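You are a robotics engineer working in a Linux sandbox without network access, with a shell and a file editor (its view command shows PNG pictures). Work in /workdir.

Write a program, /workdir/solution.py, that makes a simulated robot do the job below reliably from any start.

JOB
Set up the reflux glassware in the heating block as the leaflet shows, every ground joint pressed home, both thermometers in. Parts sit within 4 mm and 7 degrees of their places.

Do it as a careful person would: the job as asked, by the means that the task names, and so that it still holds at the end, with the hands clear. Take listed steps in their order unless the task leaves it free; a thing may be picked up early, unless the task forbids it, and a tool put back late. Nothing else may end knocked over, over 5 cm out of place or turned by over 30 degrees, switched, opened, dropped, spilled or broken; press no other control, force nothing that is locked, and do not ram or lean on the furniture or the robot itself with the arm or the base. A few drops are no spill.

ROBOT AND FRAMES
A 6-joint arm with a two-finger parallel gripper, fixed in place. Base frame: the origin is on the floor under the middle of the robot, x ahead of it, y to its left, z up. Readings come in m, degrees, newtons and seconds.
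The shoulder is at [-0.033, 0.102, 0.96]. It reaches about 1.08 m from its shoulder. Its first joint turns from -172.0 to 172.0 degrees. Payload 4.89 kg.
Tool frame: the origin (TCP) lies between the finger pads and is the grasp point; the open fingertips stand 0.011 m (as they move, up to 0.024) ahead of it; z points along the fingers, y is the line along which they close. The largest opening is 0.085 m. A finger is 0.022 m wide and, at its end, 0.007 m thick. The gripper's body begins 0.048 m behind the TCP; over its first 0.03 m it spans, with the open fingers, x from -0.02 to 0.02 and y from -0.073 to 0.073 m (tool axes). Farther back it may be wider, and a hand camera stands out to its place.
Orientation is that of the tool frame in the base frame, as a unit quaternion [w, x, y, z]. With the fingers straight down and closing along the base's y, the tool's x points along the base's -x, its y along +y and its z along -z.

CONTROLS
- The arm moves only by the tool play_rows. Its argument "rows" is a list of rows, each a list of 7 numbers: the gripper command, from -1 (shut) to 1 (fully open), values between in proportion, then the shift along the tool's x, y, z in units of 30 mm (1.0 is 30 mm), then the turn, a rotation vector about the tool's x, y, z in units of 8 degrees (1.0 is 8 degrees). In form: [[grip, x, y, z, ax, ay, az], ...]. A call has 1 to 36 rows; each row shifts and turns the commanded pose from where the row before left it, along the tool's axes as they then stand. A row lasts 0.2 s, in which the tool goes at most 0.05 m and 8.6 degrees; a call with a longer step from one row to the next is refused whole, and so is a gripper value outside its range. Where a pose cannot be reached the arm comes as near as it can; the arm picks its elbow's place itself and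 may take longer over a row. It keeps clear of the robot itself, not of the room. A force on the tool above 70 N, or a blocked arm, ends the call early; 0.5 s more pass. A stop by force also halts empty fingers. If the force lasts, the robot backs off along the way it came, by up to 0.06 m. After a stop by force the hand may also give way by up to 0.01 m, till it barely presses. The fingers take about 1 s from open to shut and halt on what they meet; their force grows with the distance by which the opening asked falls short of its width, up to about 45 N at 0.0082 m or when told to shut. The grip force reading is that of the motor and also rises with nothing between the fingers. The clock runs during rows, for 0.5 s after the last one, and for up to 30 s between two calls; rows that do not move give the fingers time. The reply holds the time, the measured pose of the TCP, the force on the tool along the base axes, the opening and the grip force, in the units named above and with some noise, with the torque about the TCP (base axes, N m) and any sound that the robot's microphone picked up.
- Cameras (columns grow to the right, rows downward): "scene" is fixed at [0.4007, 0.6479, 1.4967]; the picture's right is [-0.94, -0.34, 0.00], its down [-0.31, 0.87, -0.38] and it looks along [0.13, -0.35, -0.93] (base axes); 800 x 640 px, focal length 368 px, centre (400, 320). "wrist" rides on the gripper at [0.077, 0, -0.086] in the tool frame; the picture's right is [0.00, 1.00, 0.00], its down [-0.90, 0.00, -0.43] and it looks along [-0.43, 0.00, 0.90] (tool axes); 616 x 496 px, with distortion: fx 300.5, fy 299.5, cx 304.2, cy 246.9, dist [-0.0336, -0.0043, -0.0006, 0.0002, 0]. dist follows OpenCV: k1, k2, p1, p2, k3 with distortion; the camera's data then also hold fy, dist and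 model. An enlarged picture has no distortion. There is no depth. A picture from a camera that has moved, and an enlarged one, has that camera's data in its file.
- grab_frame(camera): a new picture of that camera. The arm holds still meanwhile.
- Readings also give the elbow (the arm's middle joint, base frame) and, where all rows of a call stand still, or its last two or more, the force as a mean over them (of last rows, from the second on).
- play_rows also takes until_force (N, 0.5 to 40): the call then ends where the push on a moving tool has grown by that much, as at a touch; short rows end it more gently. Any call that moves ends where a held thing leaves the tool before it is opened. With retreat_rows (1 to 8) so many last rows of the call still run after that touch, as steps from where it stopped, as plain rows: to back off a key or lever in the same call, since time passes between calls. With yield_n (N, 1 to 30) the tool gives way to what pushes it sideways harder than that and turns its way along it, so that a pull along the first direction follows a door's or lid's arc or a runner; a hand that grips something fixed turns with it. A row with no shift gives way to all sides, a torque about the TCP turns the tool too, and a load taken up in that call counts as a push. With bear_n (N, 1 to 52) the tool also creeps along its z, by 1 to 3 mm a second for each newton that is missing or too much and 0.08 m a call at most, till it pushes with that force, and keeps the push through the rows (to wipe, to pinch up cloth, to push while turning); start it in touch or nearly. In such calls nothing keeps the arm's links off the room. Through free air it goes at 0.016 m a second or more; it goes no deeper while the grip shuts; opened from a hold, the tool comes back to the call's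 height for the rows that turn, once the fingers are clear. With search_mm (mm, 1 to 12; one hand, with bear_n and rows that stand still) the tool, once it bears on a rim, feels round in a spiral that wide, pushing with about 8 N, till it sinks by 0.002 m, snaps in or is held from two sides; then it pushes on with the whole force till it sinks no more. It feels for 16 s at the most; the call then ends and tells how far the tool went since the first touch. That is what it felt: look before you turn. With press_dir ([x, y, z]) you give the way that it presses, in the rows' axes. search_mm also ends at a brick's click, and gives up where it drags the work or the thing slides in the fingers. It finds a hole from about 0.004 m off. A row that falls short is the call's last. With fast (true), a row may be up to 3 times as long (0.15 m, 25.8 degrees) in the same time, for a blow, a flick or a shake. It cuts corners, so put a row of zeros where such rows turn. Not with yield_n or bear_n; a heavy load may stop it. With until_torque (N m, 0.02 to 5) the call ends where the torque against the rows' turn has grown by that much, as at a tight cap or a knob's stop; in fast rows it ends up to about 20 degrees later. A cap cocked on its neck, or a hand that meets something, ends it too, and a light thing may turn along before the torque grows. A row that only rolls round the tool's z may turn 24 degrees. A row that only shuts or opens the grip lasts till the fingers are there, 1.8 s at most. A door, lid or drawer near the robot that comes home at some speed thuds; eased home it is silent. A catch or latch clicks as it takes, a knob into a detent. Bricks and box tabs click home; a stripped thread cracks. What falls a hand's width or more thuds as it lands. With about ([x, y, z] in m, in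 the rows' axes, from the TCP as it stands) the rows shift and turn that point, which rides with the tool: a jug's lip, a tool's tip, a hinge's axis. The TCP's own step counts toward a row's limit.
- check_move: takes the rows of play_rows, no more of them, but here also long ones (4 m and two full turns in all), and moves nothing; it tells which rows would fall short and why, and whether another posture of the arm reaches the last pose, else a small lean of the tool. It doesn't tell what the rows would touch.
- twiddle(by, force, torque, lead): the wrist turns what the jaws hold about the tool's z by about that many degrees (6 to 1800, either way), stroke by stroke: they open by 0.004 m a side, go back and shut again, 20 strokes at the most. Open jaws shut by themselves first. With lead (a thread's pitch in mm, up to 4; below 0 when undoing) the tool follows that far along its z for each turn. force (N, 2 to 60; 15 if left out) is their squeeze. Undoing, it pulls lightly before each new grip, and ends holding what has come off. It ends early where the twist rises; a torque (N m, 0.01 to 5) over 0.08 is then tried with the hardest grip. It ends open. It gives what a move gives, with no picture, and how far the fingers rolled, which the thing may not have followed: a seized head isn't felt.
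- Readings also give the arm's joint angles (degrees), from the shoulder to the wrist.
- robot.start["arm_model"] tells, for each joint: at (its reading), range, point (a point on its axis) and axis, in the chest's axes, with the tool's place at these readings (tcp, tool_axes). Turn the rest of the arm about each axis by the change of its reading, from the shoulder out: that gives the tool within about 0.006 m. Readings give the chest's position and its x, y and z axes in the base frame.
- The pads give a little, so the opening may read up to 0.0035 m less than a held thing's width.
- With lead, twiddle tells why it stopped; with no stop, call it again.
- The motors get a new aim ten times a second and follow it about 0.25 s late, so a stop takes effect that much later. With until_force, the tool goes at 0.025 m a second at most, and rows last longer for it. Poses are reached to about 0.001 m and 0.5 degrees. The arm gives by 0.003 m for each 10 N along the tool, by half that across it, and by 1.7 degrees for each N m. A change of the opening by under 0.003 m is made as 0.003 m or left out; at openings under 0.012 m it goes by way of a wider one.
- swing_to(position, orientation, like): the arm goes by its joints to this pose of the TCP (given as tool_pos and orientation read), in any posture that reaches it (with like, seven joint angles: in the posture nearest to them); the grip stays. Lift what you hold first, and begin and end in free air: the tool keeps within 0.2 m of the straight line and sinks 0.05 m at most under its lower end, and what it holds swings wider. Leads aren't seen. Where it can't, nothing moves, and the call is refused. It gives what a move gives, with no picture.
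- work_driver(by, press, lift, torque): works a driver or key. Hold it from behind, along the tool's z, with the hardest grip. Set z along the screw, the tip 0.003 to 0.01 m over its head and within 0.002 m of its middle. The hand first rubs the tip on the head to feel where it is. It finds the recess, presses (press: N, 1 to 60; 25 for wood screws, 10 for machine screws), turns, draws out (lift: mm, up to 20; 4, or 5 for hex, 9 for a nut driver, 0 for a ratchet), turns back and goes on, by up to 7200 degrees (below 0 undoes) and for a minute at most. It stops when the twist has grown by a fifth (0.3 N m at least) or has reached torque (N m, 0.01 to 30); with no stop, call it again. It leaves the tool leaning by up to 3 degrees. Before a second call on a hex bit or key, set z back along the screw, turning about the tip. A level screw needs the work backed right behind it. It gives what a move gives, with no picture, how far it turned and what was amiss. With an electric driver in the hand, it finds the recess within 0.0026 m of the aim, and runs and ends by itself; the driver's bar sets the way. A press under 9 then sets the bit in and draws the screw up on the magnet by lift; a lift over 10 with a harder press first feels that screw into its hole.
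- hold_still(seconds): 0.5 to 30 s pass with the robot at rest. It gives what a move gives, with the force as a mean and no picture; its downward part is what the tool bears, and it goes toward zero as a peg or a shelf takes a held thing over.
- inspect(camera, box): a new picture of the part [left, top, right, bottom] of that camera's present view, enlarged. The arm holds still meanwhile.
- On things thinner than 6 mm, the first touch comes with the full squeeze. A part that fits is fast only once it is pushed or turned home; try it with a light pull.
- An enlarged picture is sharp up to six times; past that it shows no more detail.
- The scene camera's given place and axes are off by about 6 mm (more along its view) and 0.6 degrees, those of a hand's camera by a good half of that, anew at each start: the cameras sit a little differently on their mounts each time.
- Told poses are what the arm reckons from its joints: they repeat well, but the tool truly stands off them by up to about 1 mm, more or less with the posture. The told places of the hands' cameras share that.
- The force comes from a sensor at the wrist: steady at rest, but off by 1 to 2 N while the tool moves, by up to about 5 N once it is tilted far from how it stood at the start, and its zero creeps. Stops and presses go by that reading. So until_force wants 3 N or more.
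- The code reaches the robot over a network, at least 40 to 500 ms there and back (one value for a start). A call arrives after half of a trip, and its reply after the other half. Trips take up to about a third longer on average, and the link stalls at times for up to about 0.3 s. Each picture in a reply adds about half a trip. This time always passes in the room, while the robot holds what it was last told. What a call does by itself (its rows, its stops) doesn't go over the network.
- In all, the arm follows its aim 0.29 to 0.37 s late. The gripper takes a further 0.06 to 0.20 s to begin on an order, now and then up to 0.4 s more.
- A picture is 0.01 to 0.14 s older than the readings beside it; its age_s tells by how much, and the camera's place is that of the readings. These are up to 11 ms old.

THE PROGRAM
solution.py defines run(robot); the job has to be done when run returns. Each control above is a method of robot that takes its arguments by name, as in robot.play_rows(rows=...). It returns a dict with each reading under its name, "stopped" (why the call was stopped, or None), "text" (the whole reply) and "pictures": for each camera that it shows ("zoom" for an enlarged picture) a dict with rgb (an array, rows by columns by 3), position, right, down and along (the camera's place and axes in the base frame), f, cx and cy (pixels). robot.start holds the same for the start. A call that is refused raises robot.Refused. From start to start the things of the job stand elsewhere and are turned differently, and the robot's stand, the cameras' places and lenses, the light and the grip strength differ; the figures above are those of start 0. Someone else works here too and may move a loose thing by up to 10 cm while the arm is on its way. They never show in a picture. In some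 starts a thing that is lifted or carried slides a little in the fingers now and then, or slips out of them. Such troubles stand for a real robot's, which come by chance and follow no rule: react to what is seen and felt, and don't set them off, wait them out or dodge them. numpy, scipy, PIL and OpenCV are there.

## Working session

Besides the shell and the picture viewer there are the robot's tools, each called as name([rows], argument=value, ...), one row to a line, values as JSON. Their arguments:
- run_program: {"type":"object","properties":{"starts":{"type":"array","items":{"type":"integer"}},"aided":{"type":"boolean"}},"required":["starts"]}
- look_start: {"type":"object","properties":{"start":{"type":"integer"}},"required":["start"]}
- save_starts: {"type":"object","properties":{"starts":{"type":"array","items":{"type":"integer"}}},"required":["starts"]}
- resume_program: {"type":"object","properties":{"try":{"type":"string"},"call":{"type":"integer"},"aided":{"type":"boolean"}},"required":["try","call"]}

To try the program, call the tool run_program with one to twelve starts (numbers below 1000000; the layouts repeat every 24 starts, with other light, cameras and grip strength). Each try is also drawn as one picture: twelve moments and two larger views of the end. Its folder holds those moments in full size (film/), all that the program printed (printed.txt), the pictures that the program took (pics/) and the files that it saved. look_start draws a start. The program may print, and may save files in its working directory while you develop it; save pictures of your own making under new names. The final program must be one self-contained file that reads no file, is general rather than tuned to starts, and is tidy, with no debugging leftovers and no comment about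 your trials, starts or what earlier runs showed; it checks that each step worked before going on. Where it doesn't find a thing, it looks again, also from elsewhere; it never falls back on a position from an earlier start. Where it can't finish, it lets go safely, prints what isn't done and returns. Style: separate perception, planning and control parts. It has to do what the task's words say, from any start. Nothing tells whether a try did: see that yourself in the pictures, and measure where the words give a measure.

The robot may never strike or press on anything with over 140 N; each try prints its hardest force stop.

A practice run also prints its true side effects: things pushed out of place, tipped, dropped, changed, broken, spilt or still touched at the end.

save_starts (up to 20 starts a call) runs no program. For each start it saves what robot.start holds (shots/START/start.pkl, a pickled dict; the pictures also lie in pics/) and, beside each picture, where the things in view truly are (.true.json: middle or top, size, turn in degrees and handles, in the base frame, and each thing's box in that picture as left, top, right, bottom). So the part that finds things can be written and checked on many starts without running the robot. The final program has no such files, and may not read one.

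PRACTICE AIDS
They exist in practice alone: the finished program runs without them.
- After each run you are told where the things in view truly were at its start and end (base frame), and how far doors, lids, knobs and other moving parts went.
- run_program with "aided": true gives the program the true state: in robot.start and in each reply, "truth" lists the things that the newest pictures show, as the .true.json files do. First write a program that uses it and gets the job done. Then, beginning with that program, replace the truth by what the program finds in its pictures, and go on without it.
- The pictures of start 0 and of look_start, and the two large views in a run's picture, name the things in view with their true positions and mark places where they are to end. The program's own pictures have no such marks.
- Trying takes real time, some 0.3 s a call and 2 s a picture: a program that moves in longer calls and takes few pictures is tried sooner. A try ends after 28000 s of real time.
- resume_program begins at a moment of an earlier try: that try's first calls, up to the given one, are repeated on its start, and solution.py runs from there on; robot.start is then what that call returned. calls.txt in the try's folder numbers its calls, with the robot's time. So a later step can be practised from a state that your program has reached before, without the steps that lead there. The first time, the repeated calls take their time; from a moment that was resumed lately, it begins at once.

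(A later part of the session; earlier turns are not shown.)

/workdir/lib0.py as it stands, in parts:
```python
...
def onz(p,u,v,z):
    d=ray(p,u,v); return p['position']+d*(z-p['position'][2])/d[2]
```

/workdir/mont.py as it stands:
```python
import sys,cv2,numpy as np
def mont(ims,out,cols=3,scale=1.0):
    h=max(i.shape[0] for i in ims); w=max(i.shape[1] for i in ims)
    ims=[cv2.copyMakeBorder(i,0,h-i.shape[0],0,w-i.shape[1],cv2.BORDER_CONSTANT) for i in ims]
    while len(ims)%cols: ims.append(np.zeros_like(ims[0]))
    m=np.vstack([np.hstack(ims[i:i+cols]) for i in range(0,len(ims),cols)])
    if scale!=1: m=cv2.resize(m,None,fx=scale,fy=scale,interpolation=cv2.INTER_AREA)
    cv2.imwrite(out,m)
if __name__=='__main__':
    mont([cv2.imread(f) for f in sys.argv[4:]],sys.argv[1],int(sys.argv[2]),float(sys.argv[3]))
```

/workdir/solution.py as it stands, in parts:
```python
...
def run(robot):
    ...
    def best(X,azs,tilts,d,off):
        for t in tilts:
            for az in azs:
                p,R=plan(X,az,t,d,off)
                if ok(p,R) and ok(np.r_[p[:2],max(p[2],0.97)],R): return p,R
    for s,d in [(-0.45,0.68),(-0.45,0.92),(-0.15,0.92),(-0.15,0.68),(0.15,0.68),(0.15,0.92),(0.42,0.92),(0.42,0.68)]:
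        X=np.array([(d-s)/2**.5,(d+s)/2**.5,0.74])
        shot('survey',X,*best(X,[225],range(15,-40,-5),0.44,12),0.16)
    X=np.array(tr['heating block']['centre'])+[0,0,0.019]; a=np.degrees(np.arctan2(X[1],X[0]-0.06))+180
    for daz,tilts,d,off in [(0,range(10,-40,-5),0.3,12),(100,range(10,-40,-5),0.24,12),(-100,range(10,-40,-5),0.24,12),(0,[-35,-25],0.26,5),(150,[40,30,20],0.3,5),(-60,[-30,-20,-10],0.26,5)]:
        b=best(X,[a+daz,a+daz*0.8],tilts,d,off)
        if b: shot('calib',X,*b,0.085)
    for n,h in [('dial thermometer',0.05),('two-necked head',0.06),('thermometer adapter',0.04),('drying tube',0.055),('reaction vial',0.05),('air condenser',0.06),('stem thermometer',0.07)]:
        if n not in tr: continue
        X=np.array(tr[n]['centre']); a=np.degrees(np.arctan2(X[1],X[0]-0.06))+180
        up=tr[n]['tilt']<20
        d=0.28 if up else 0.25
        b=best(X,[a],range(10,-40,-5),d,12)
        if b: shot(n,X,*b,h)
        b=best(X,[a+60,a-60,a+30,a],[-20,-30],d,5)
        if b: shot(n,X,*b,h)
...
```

```bash
cd /workdir; cat > ortho.py <<'EOF'
import numpy as np,cv2,pickle,glob,sys
from mont import mont
def proj(p,X):
    v=X-p['position']; z=v@p['along']
    return np.stack([p['cx']+p['f']*(v@p['right'])/z,p['cy']+p['f']*(v@p['down'])/z],-1)
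def mosaic(pics,res=0.0015):
    s=np.arange(0.62,-0.72,-res); d=np.arange(1.2,0.48,-res)
    S,D=np.meshgrid(s,d); X=np.stack([(D-S)/2**.5,(D+S)/2**.5,0*S+0.745],-1)
    out=np.zeros(S.shape+(3,),np.uint8); bw=np.zeros(S.shape)
    for p in pics:
        uv=proj(p,X).astype(np.float32); h,w=p['rgb'].shape[:2]
        wt=np.minimum(np.minimum(uv[...,0],w-1-uv[...,0]),np.minimum(uv[...,1],h-1-uv[...,1]))
        im=cv2.remap(cv2.GaussianBlur(p['rgb'],(0,0),0.8),uv[...,0],uv[...,1],cv2.INTER_LINEAR)
        m=wt>bw; out[m]=im[m]; bw[m]=wt[m]
    return out[...,::-1]
if __name__=='__main__':
    ims=[]
    for s in range(12):
        log,tr=pickle.load(open(sorted(glob.glob(f'runs/00[56]_start{s}/log.pkl'))[-1],'rb'))
        m=mosaic([l[3] for l in log if l[0]=='survey']).copy(); cv2.putText(m,str(s),(10,30),0,1,(255,255,255),2); ims.append(m)
    mont(ims[:6],'v/a.png',2); mont(ims[6:],'v/b.png',2)
EOF
python3 ortho.py
```

```text
(no output)
```

View /workdir/v/a.png

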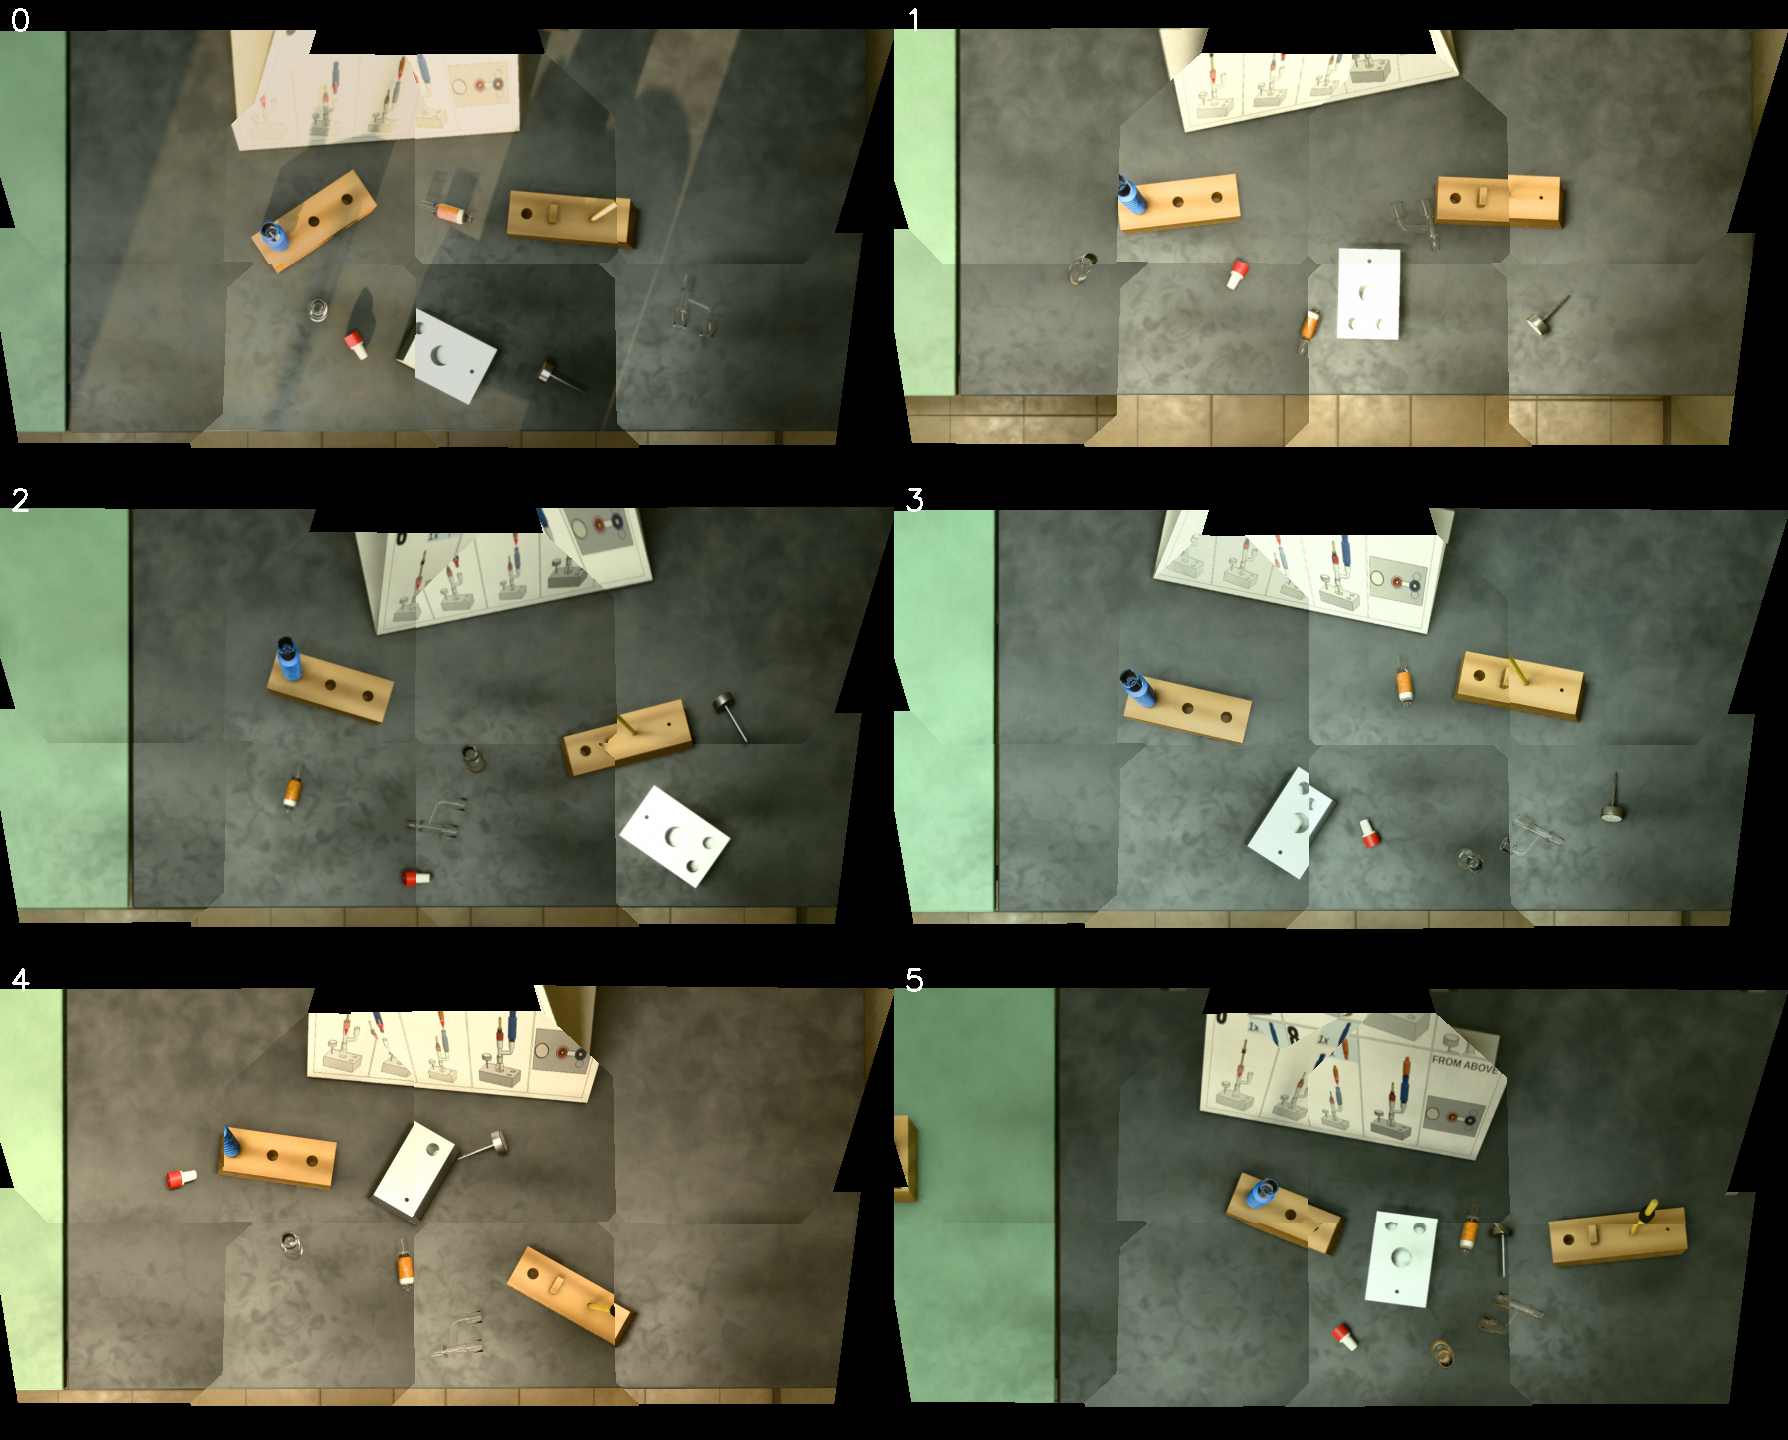

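View /workdir/v/b.png

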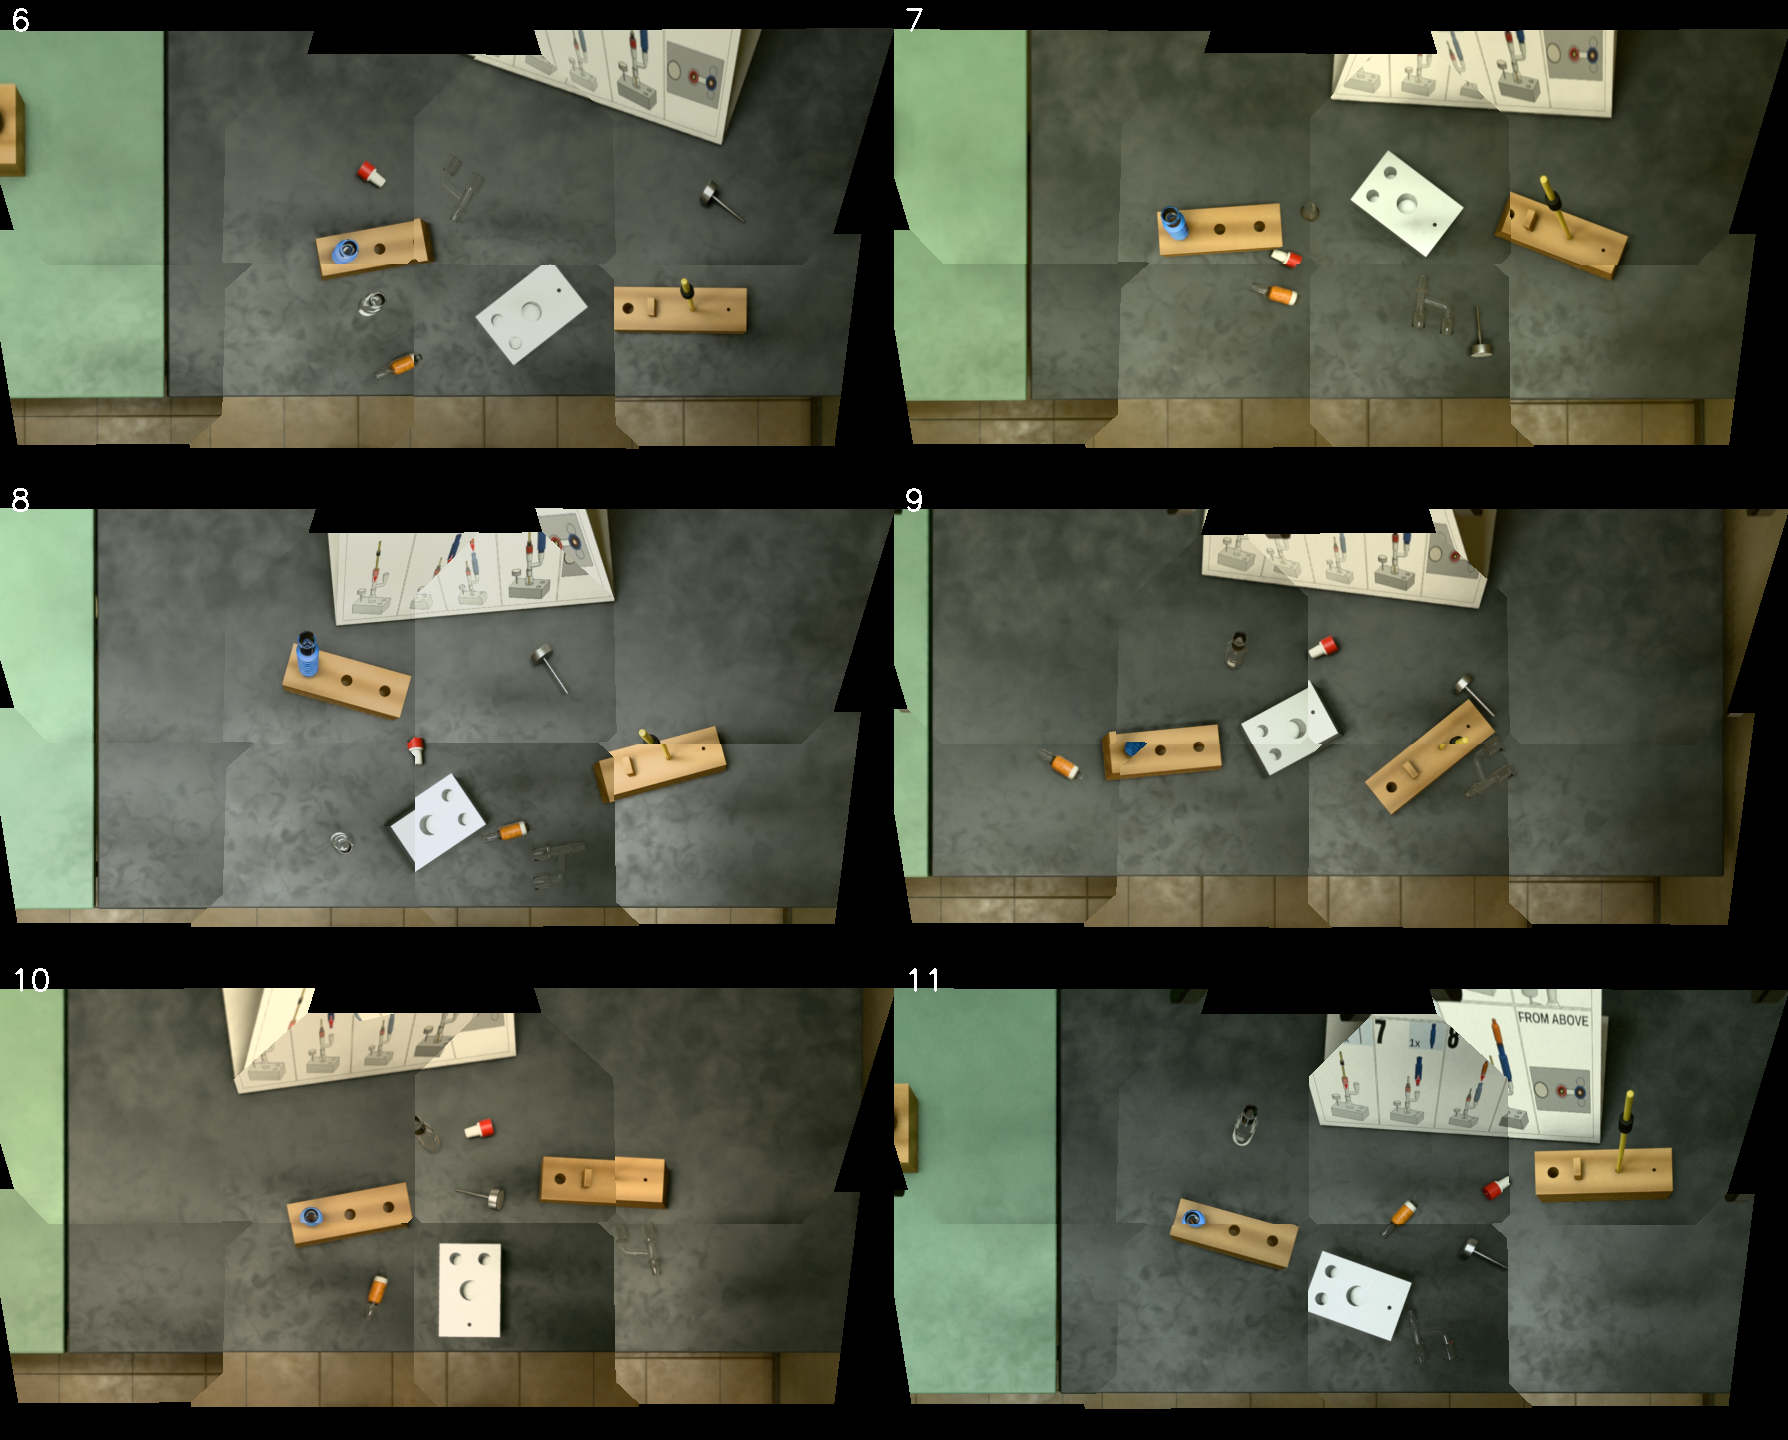

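```bash
cd /workdir; mkdir -p src; cat > dev1.py <<'EOF'
import numpy as np,cv2,pickle,glob,sys
from scipy.spatial.transform import Rotation as Rot
from scipy.optimize import least_squares
from mont import mont
def load(s): return pickle.load(open(sorted(glob.glob(f'runs/00[56]_start{s}/log.pkl'))[-1],'rb'))
def cam(p,m):
    R=np.c_[p['right'],p['down'],p['along']]; u,_,vt=np.linalg.svd(R); R=u@vt
    return R@Rot.from_rotvec(m[3:6]).as_matrix(), p['position']+R@m[:3]
def proj(p,m,X):
    R,c=cam(p,m); v=(X-c)@R
    return np.stack([p['cx']+p['f']*v[...,0]/v[...,2]-.5,p['cy']+p['f']*v[...,1]/v[...,2]-.5],-1)
def rz(a): return Rot.from_rotvec([0,0,a]).as_matrix()
def blockpts(g):
    P=[];T=[]
    L,W,r0,x1,y1,r1,x2,r2,x0=g
    t=np.linspace(-.95,.95,24)
    for s in (1,-1):
        P+=[np.c_[t*L/2,0*t+s*W/2,0*t],np.c_[0*t+s*L/2,t*W/2,0*t]];T+=[np.c_[1+0*t,0*t,0*t],np.c_[0*t,1+0*t,0*t]]
    a=np.linspace(0,2*np.pi,24,endpoint=False)
    for x,y,r in [(x0,0,r0),(x1,y1,r1),(x1,-y1,r1),(x2,0,r2)]:
        P.append(np.c_[x+r*np.cos(a),y+r*np.sin(a),0*a]);T.append(np.c_[-np.sin(a),np.cos(a),0*a])
    return np.vstack(P),np.vstack(T)
def edges(im,uv,n,L):
    k=np.arange(-L-1,L+1.01,0.5); t=np.c_[-n[:,1],n[:,0]]
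    pr=0
    for j in (-1.5,0,1.5):
        q=(uv[:,None]+k[None,:,None]*n[:,None]+j*t[:,None]).astype(np.float32)
        pr=pr+cv2.remap(im,q[...,0],q[...,1],cv2.INTER_LINEAR,borderMode=cv2.BORDER_REPLICATE)/3
    g=np.linalg.norm(pr[:,2:]-pr[:,:-2],axis=2); k=k[1:-1]
    i=np.argmax((g*np.exp(-.5*(k/L*1.3)**2))[:,1:-1],1)+1; r=np.arange(len(i))
    a,b,c=g[r,i-1],g[r,i],g[r,i+1]
    d=k[i]+0.5*np.clip((a-c)/(2*(a-2*b+c)-1e-6),-1,1)
    h,w=im.shape[:2]
    return d,(b>3)&(uv[:,0]>3)&(uv[:,1]>3)&(uv[:,0]<w-4)&(uv[:,1]<h-4)
G0=np.array([0.13,0.085,0.0145,0.043,0.02,0.009,-0.048,0.003,0])
def calib(s,freez=False,freeg=False,G=G0,verbose=True):
    log,tr=load(s); V=[l[3] for l in log if l[0]=='calib']; b=tr['heating block']
    ims=[cv2.GaussianBlur(p['rgb'].astype(np.float32),(0,0),0.8) for p in V]
    x=np.r_[np.zeros(6),b['centre'][:2],0.778,np.radians(b['yaw']),G]
    free=np.ones(len(x),bool); free[8]=freez; free[10:]=freeg; free[10:12]=False
    def pts(x):
        P,T=blockpts(x[10:]);R=rz(x[9]);return P@R.T+x[6:9],T@R.T
    for L in (30,20,12,6,3,2):
        P,T=pts(x); obs=[]
        for p,im in zip(V,ims):
            uv=proj(p,x,P);t=proj(p,x,P+1e-4*T)-uv;t/=np.linalg.norm(t,axis=1)[:,None];n=np.c_[t[:,1],-t[:,0]]
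            d,ok=edges(im,uv,n,L)
            if L>6: ok[96:]=False
            obs.append((uv+d[:,None]*n,n,ok))
        def res(y):
            z=x.copy();z[free]=y;P,_=pts(z)
            return np.concatenate([(((proj(p,z,P)-q)*n).sum(1))[ok] for p,(q,n,ok) in zip(V,obs)]+[z[:3]/0.004,z[3:6]/0.006])
        o=least_squares(res,x[free],loss='soft_l1',f_scale=max(L/8,0.5),x_scale='jac'); x[free]=o.x
    if verbose: print(s,'mount',np.round(x[:3]*1e3,2),np.round(np.degrees(x[3:6]),2),'dpos',np.round((x[6:9]-np.r_[b['centre'][:2],0.778])*1e3,2),'dyaw %.2f'%(np.degrees(x[9])-b['yaw']),'med %.2f'%np.median(abs(o.fun)),np.round(x[12:]*1e3,2) if freeg else '')
    return x
if __name__=='__main__':
    np.set_printoptions(linewidth=200,suppress=True)
    for s in range(12): calib(s,True,True)
EOF
python3 dev1.py; python3 -c "
from dev1 import *
print(load(7)[1]['leaflet'],load(7)[1]['glassware stand'])"
```

```text
0 mount [0.78 0.09 5.68] [-0.22  0.03  0.27] dpos [ 0.7 -0.4 -0.7] dyaw -0.36 med 0.26 [ 14.22  43.82  19.91   8.72 -47.83   2.63   0.02]
1 mount [-1.57 -0.38 -2.25] [-0.08 -0.44 -0.08] dpos [ 0.31  0.85 -0.5 ] dyaw -0.44 med 0.23 [ 14.23  43.88  19.93   8.76 -47.85   2.67   0.04]
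2 mount [-1.85 -0.8  -3.45] [-0.12 -0.31  0.03] dpos [0.64 0.4  0.06] dyaw 0.00 med 0.34 [ 14.2   43.73  19.88   8.73 -47.85   2.61   0.04]
3 mount [ 1.02 -3.    2.36] [-0.46  0.41 -0.03] dpos [-0.82 -1.19 -0.37] dyaw 0.36 med 0.23 [ 14.26  43.77  19.92   8.83 -47.94   2.77  -0.01]
4 mount [ 0.05 -3.9   4.61] [-0.19  0.07  0.06] dpos [-0.31  0.97  0.38] dyaw -0.25 med 0.27 [ 14.3   43.83  19.95   8.83 -47.98   2.75  -0.04]
5 mount [-3.21  1.82  0.12] [ 0.13  0.07 -0.14] dpos [ 0.99  0.42 -0.38] dyaw 0.66 med 0.24 [ 14.23  43.72  19.9    8.77 -47.88   2.65  -0.03]
6 mount [0.78 0.94 3.1 ] [0.25 0.11 0.28] dpos [-1.31 -0.16 -0.16] dyaw -0.07 med 0.21 [ 14.25  43.89  19.91   8.78 -47.83   2.64   0.08]
7 mount [0.37 0.72 5.38] [-0.14  0.03  0.65] dpos [ 0.89 -1.42 -0.77] dyaw 0.15 med 0.24 [ 14.2   43.82  19.89   8.73 -47.86   2.61   0.02]
8 mount [-3.82  0.18  1.69] [ 0.22 -0.19  0.01] dpos [0.11 0.84 0.07] dyaw 0.01 med 0.19 [ 14.31  43.85  19.95   8.83 -47.96   2.76  -0.01]
9 mount [ 1.96  0.51 -6.55] [-0.33 -0.04  0.03] dpos [-0.77  0.47 -0.14] dyaw 0.35 med 0.28 [ 14.24  43.91  19.91   8.78 -47.79   2.66   0.06]
10 mount [-1.47 -1.64 -3.43] [ 0.22  0.14 -0.  ] dpos [0.32 0.76 0.26] dyaw -0.48 med 0.29 [ 14.21  43.71  19.89   8.74 -47.87   2.61  -0.04]
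11 mount [0.62 3.29 4.96] [-0.15 -0.27  0.13] dpos [-0.49  0.59 -0.28] dyaw 0.05 med 0.27 [ 14.23  43.86  19.93   8.8  -47.86   2.7    0.04]
{'name': 'leaflet', 'centre': [0.981, 0.63, 0.873], 'size': [0.42, 0.193, 0.265], 'yaw': -49.0, 'tilt': 0, 'foot_top_z': [0.74, 1.005]} {'name': 'glassware stand', 'centre': [0.863, 0.333, 0.765], 'size': [0.19, 0.06, 0.05], 'yaw': -66.0, 'tilt': 0, 'foot_top_z': [0.74, 0.79]}
```

```bash
cd /workdir; cat > dev2.py <<'EOF'
from dev1 import *
import os
if not os.path.exists('cal.pkl'):
    G=np.array([0.1303,0.0853,0.01428,0.044,0.02,0.0088,-0.048,0.0027,0])
    pickle.dump([calib(s,True,False,G,False) for s in range(12)],open('cal.pkl','wb'))
CAL=pickle.load(open('cal.pkl','rb'))
def rect(p,m,O,ex,ey,xr,yr,res=0.125):
    x=np.arange(xr[0],xr[1],res);y=np.arange(yr[1],yr[0],-res);X,Y=np.meshgrid(x,y)
    uv=proj(p,m,O+X[...,None]*ex/1e3+Y[...,None]*ey/1e3).astype(np.float32)
    im=cv2.remap(p['rgb'],uv[...,0],uv[...,1],cv2.INTER_CUBIC)[...,::-1].copy()
    im=(255*(im/255.)**0.8).astype(np.uint8)
    for v in range(int(xr[0])//5*5+5,int(xr[1]),5):
        u=int(round((v-xr[0])/res)); im[:12,u]=(0,255,255);im[-12:,u]=(0,255,255)
        if v%10==0: cv2.putText(im,str(v),(u-8,26),0,0.4,(0,255,255))
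        for w in range(int(yr[0])//5*5+5,int(yr[1]),5): cv2.circle(im,(u,int(round((yr[1]-w)/res))),1,(255,0,255),-1)
    for w in range(int(yr[0])//5*5+5,int(yr[1]),5):
        u=int(round((yr[1]-w)/res)); im[u,:12]=(0,255,255); cv2.putText(im,str(w),(14,u+4),0,0.4,(0,255,255))
    return im
def lying(s,n,xr,yr,k=0):
    log,tr=load(s); t=tr[n]; p=[l[3] for l in log if l[0]==n][k]; x=CAL[s]
    off=x[6:9]-np.r_[tr['heating block']['centre'][:2],0.778]
    a=np.radians(t['yaw']); return rect(p,x,np.array(t['centre'])+off,np.array([np.cos(a),np.sin(a),0]),np.array([-np.sin(a),np.cos(a),0]),xr,yr)
def upright(s,n,xr,yr,k=1,res=0.125):
    log,tr=load(s); t=tr[n]; p=[l[3] for l in log if l[0]==n][k]; x=CAL[s]
    off=x[6:9]-np.r_[tr['heating block']['centre'][:2],0.778]; O=np.array(t['centre'])+off; O[2]=t['foot_top_z'][0]
    e=np.cross(O-p['position'],[0,0,1.]);e/=np.linalg.norm(e)
    return rect(p,x,O,e,np.array([0,0,1.]),xr,yr,res)
if __name__=='__main__':
    mont([lying(4,'two-necked head',(-45,45),(-48,48)),lying(3,'two-necked head',(-45,45),(-48,48)),lying(4,'drying tube',(-22,22),(-48,48))],'v/a.png',3)
    for s in range(12):
        log,tr=load(s); print(s,[(n[:4],tr[n]['yaw'],tr[n]['tilt']) for n in ('two-necked head','drying tube','dial thermometer','thermometer adapter')])
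EOF
python3 dev2.py
```

```text
0 [('two-', -57.0, 90), ('dryi', -61.0, 90), ('dial', -163.0, 92), ('ther', -104.0, 90)]
1 [('two-', 149.0, 90), ('dryi', 25.0, 90), ('dial', -91.0, 77), ('ther', -163.0, 90)]
2 [('two-', 36.0, 90), ('dryi', -150.0, 90), ('dial', 164.0, 92), ('ther', -44.0, 90)]
3 [('two-', -162.0, 90), ('dryi', -126.0, 90), ('dial', -53.0, 77), ('ther', 68.0, 90)]
4 [('two-', 55.0, 90), ('dryi', -128.0, 90), ('dial', 63.0, 77), ('ther', -31.0, 90)]
5 [('two-', -157.0, 90), ('dryi', -148.0, 90), ('dial', 137.0, 92), ('ther', -93.0, 90)]
6 [('two-', 106.0, 90), ('dryi', -21.0, 90), ('dial', -167.0, 77), ('ther', -83.0, 90)]
7 [('two-', -51.0, 90), ('dryi', -61.0, 90), ('dial', -44.0, 77), ('ther', 112.0, 90)]
8 [('two-', -126.0, 90), ('dryi', -29.0, 90), ('dial', 170.0, 92), ('ther', -126.0, 90)]
9 [('two-', 76.0, 90), ('dryi', -76.0, 90), ('dial', 178.0, 92), ('ther', 161.0, 90)]
10 [('two-', 146.0, 90), ('dryi', 27.0, 90), ('dial', 29.0, 77), ('ther', 150.0, 90)]
11 [('two-', -31.0, 90), ('dryi', 3.0, 90), ('dial', -162.0, 92), ('ther', -13.0, 90)]
```

View /workdir/v/a.png

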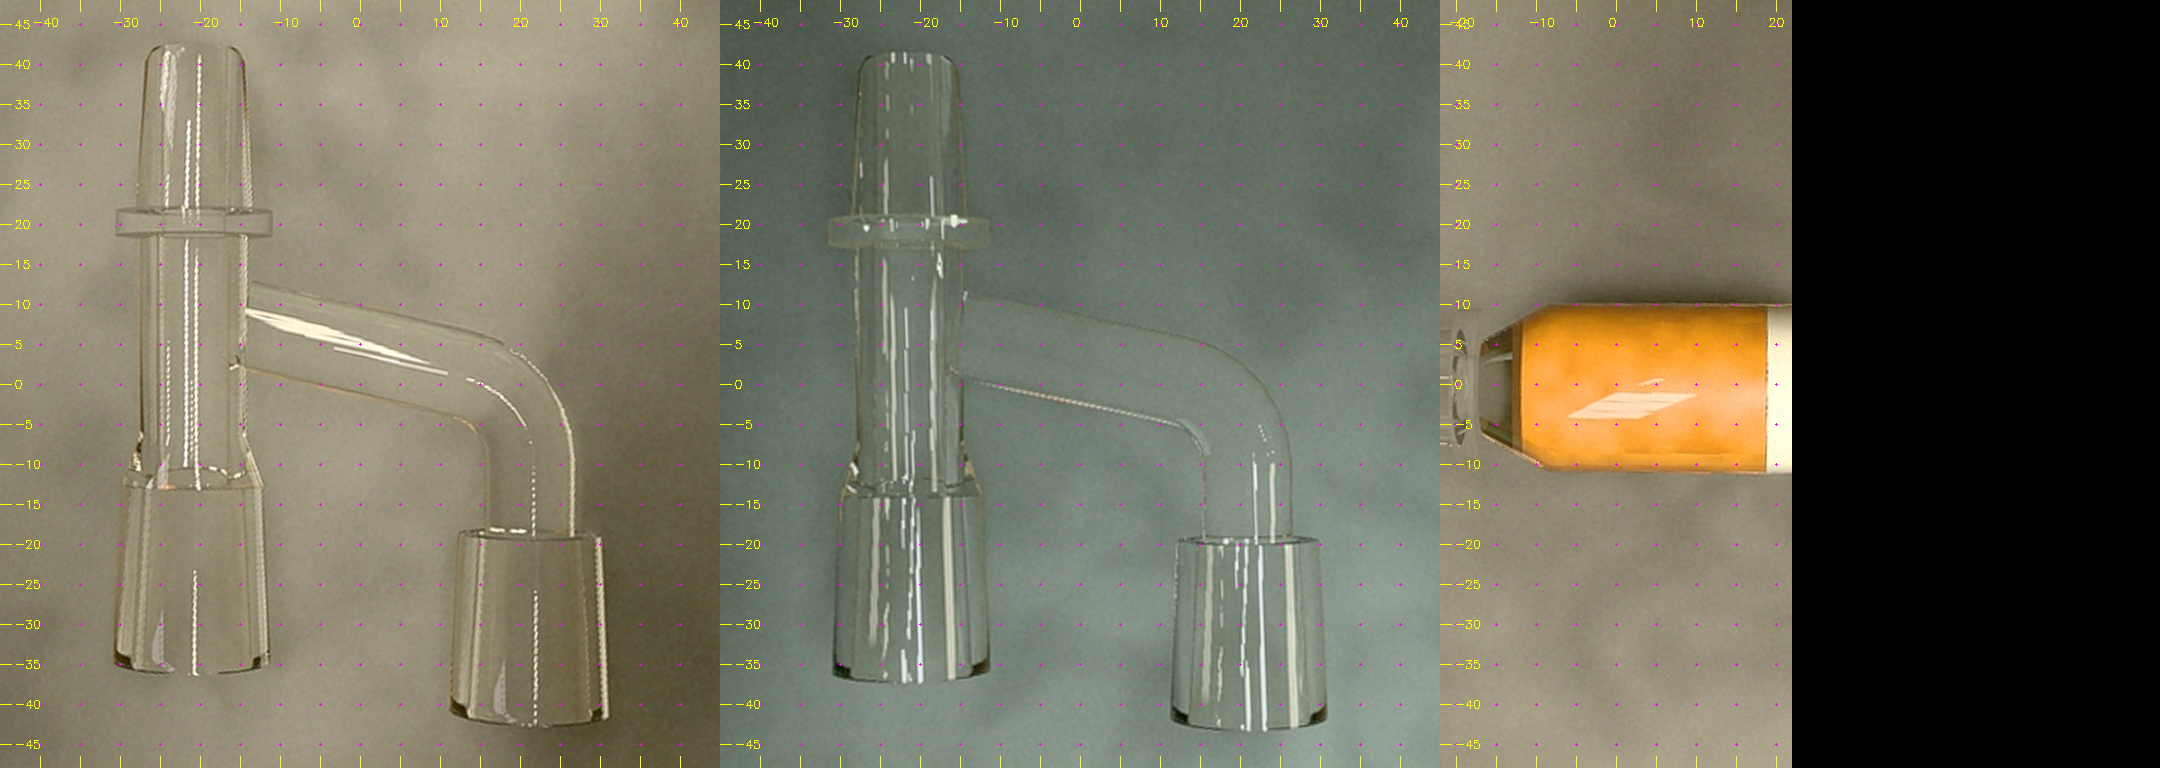

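```bash
cd /workdir; python3 -c "
from dev2 import *
a=[lying(4,'drying tube',(-45,45),(-17,17)),lying(4,'thermometer adapter',(-45,45),(-17,17)),lying(8,'dial thermometer',(-45,45),(-20,20))]
A=np.vstack(a)
b=[upright(3,'reaction vial',(-22,22),(-10,95)),upright(3,'air condenser',(-22,22),(10,122))]
H=max(A.shape[0],*[i.shape[0] for i in b])
cv2.imwrite('v/a.png',np.hstack([cv2.copyMakeBorder(i,0,H-i.shape[0],0,0,0) for i in [A]+b]))
"
```

```text
(no output)
```

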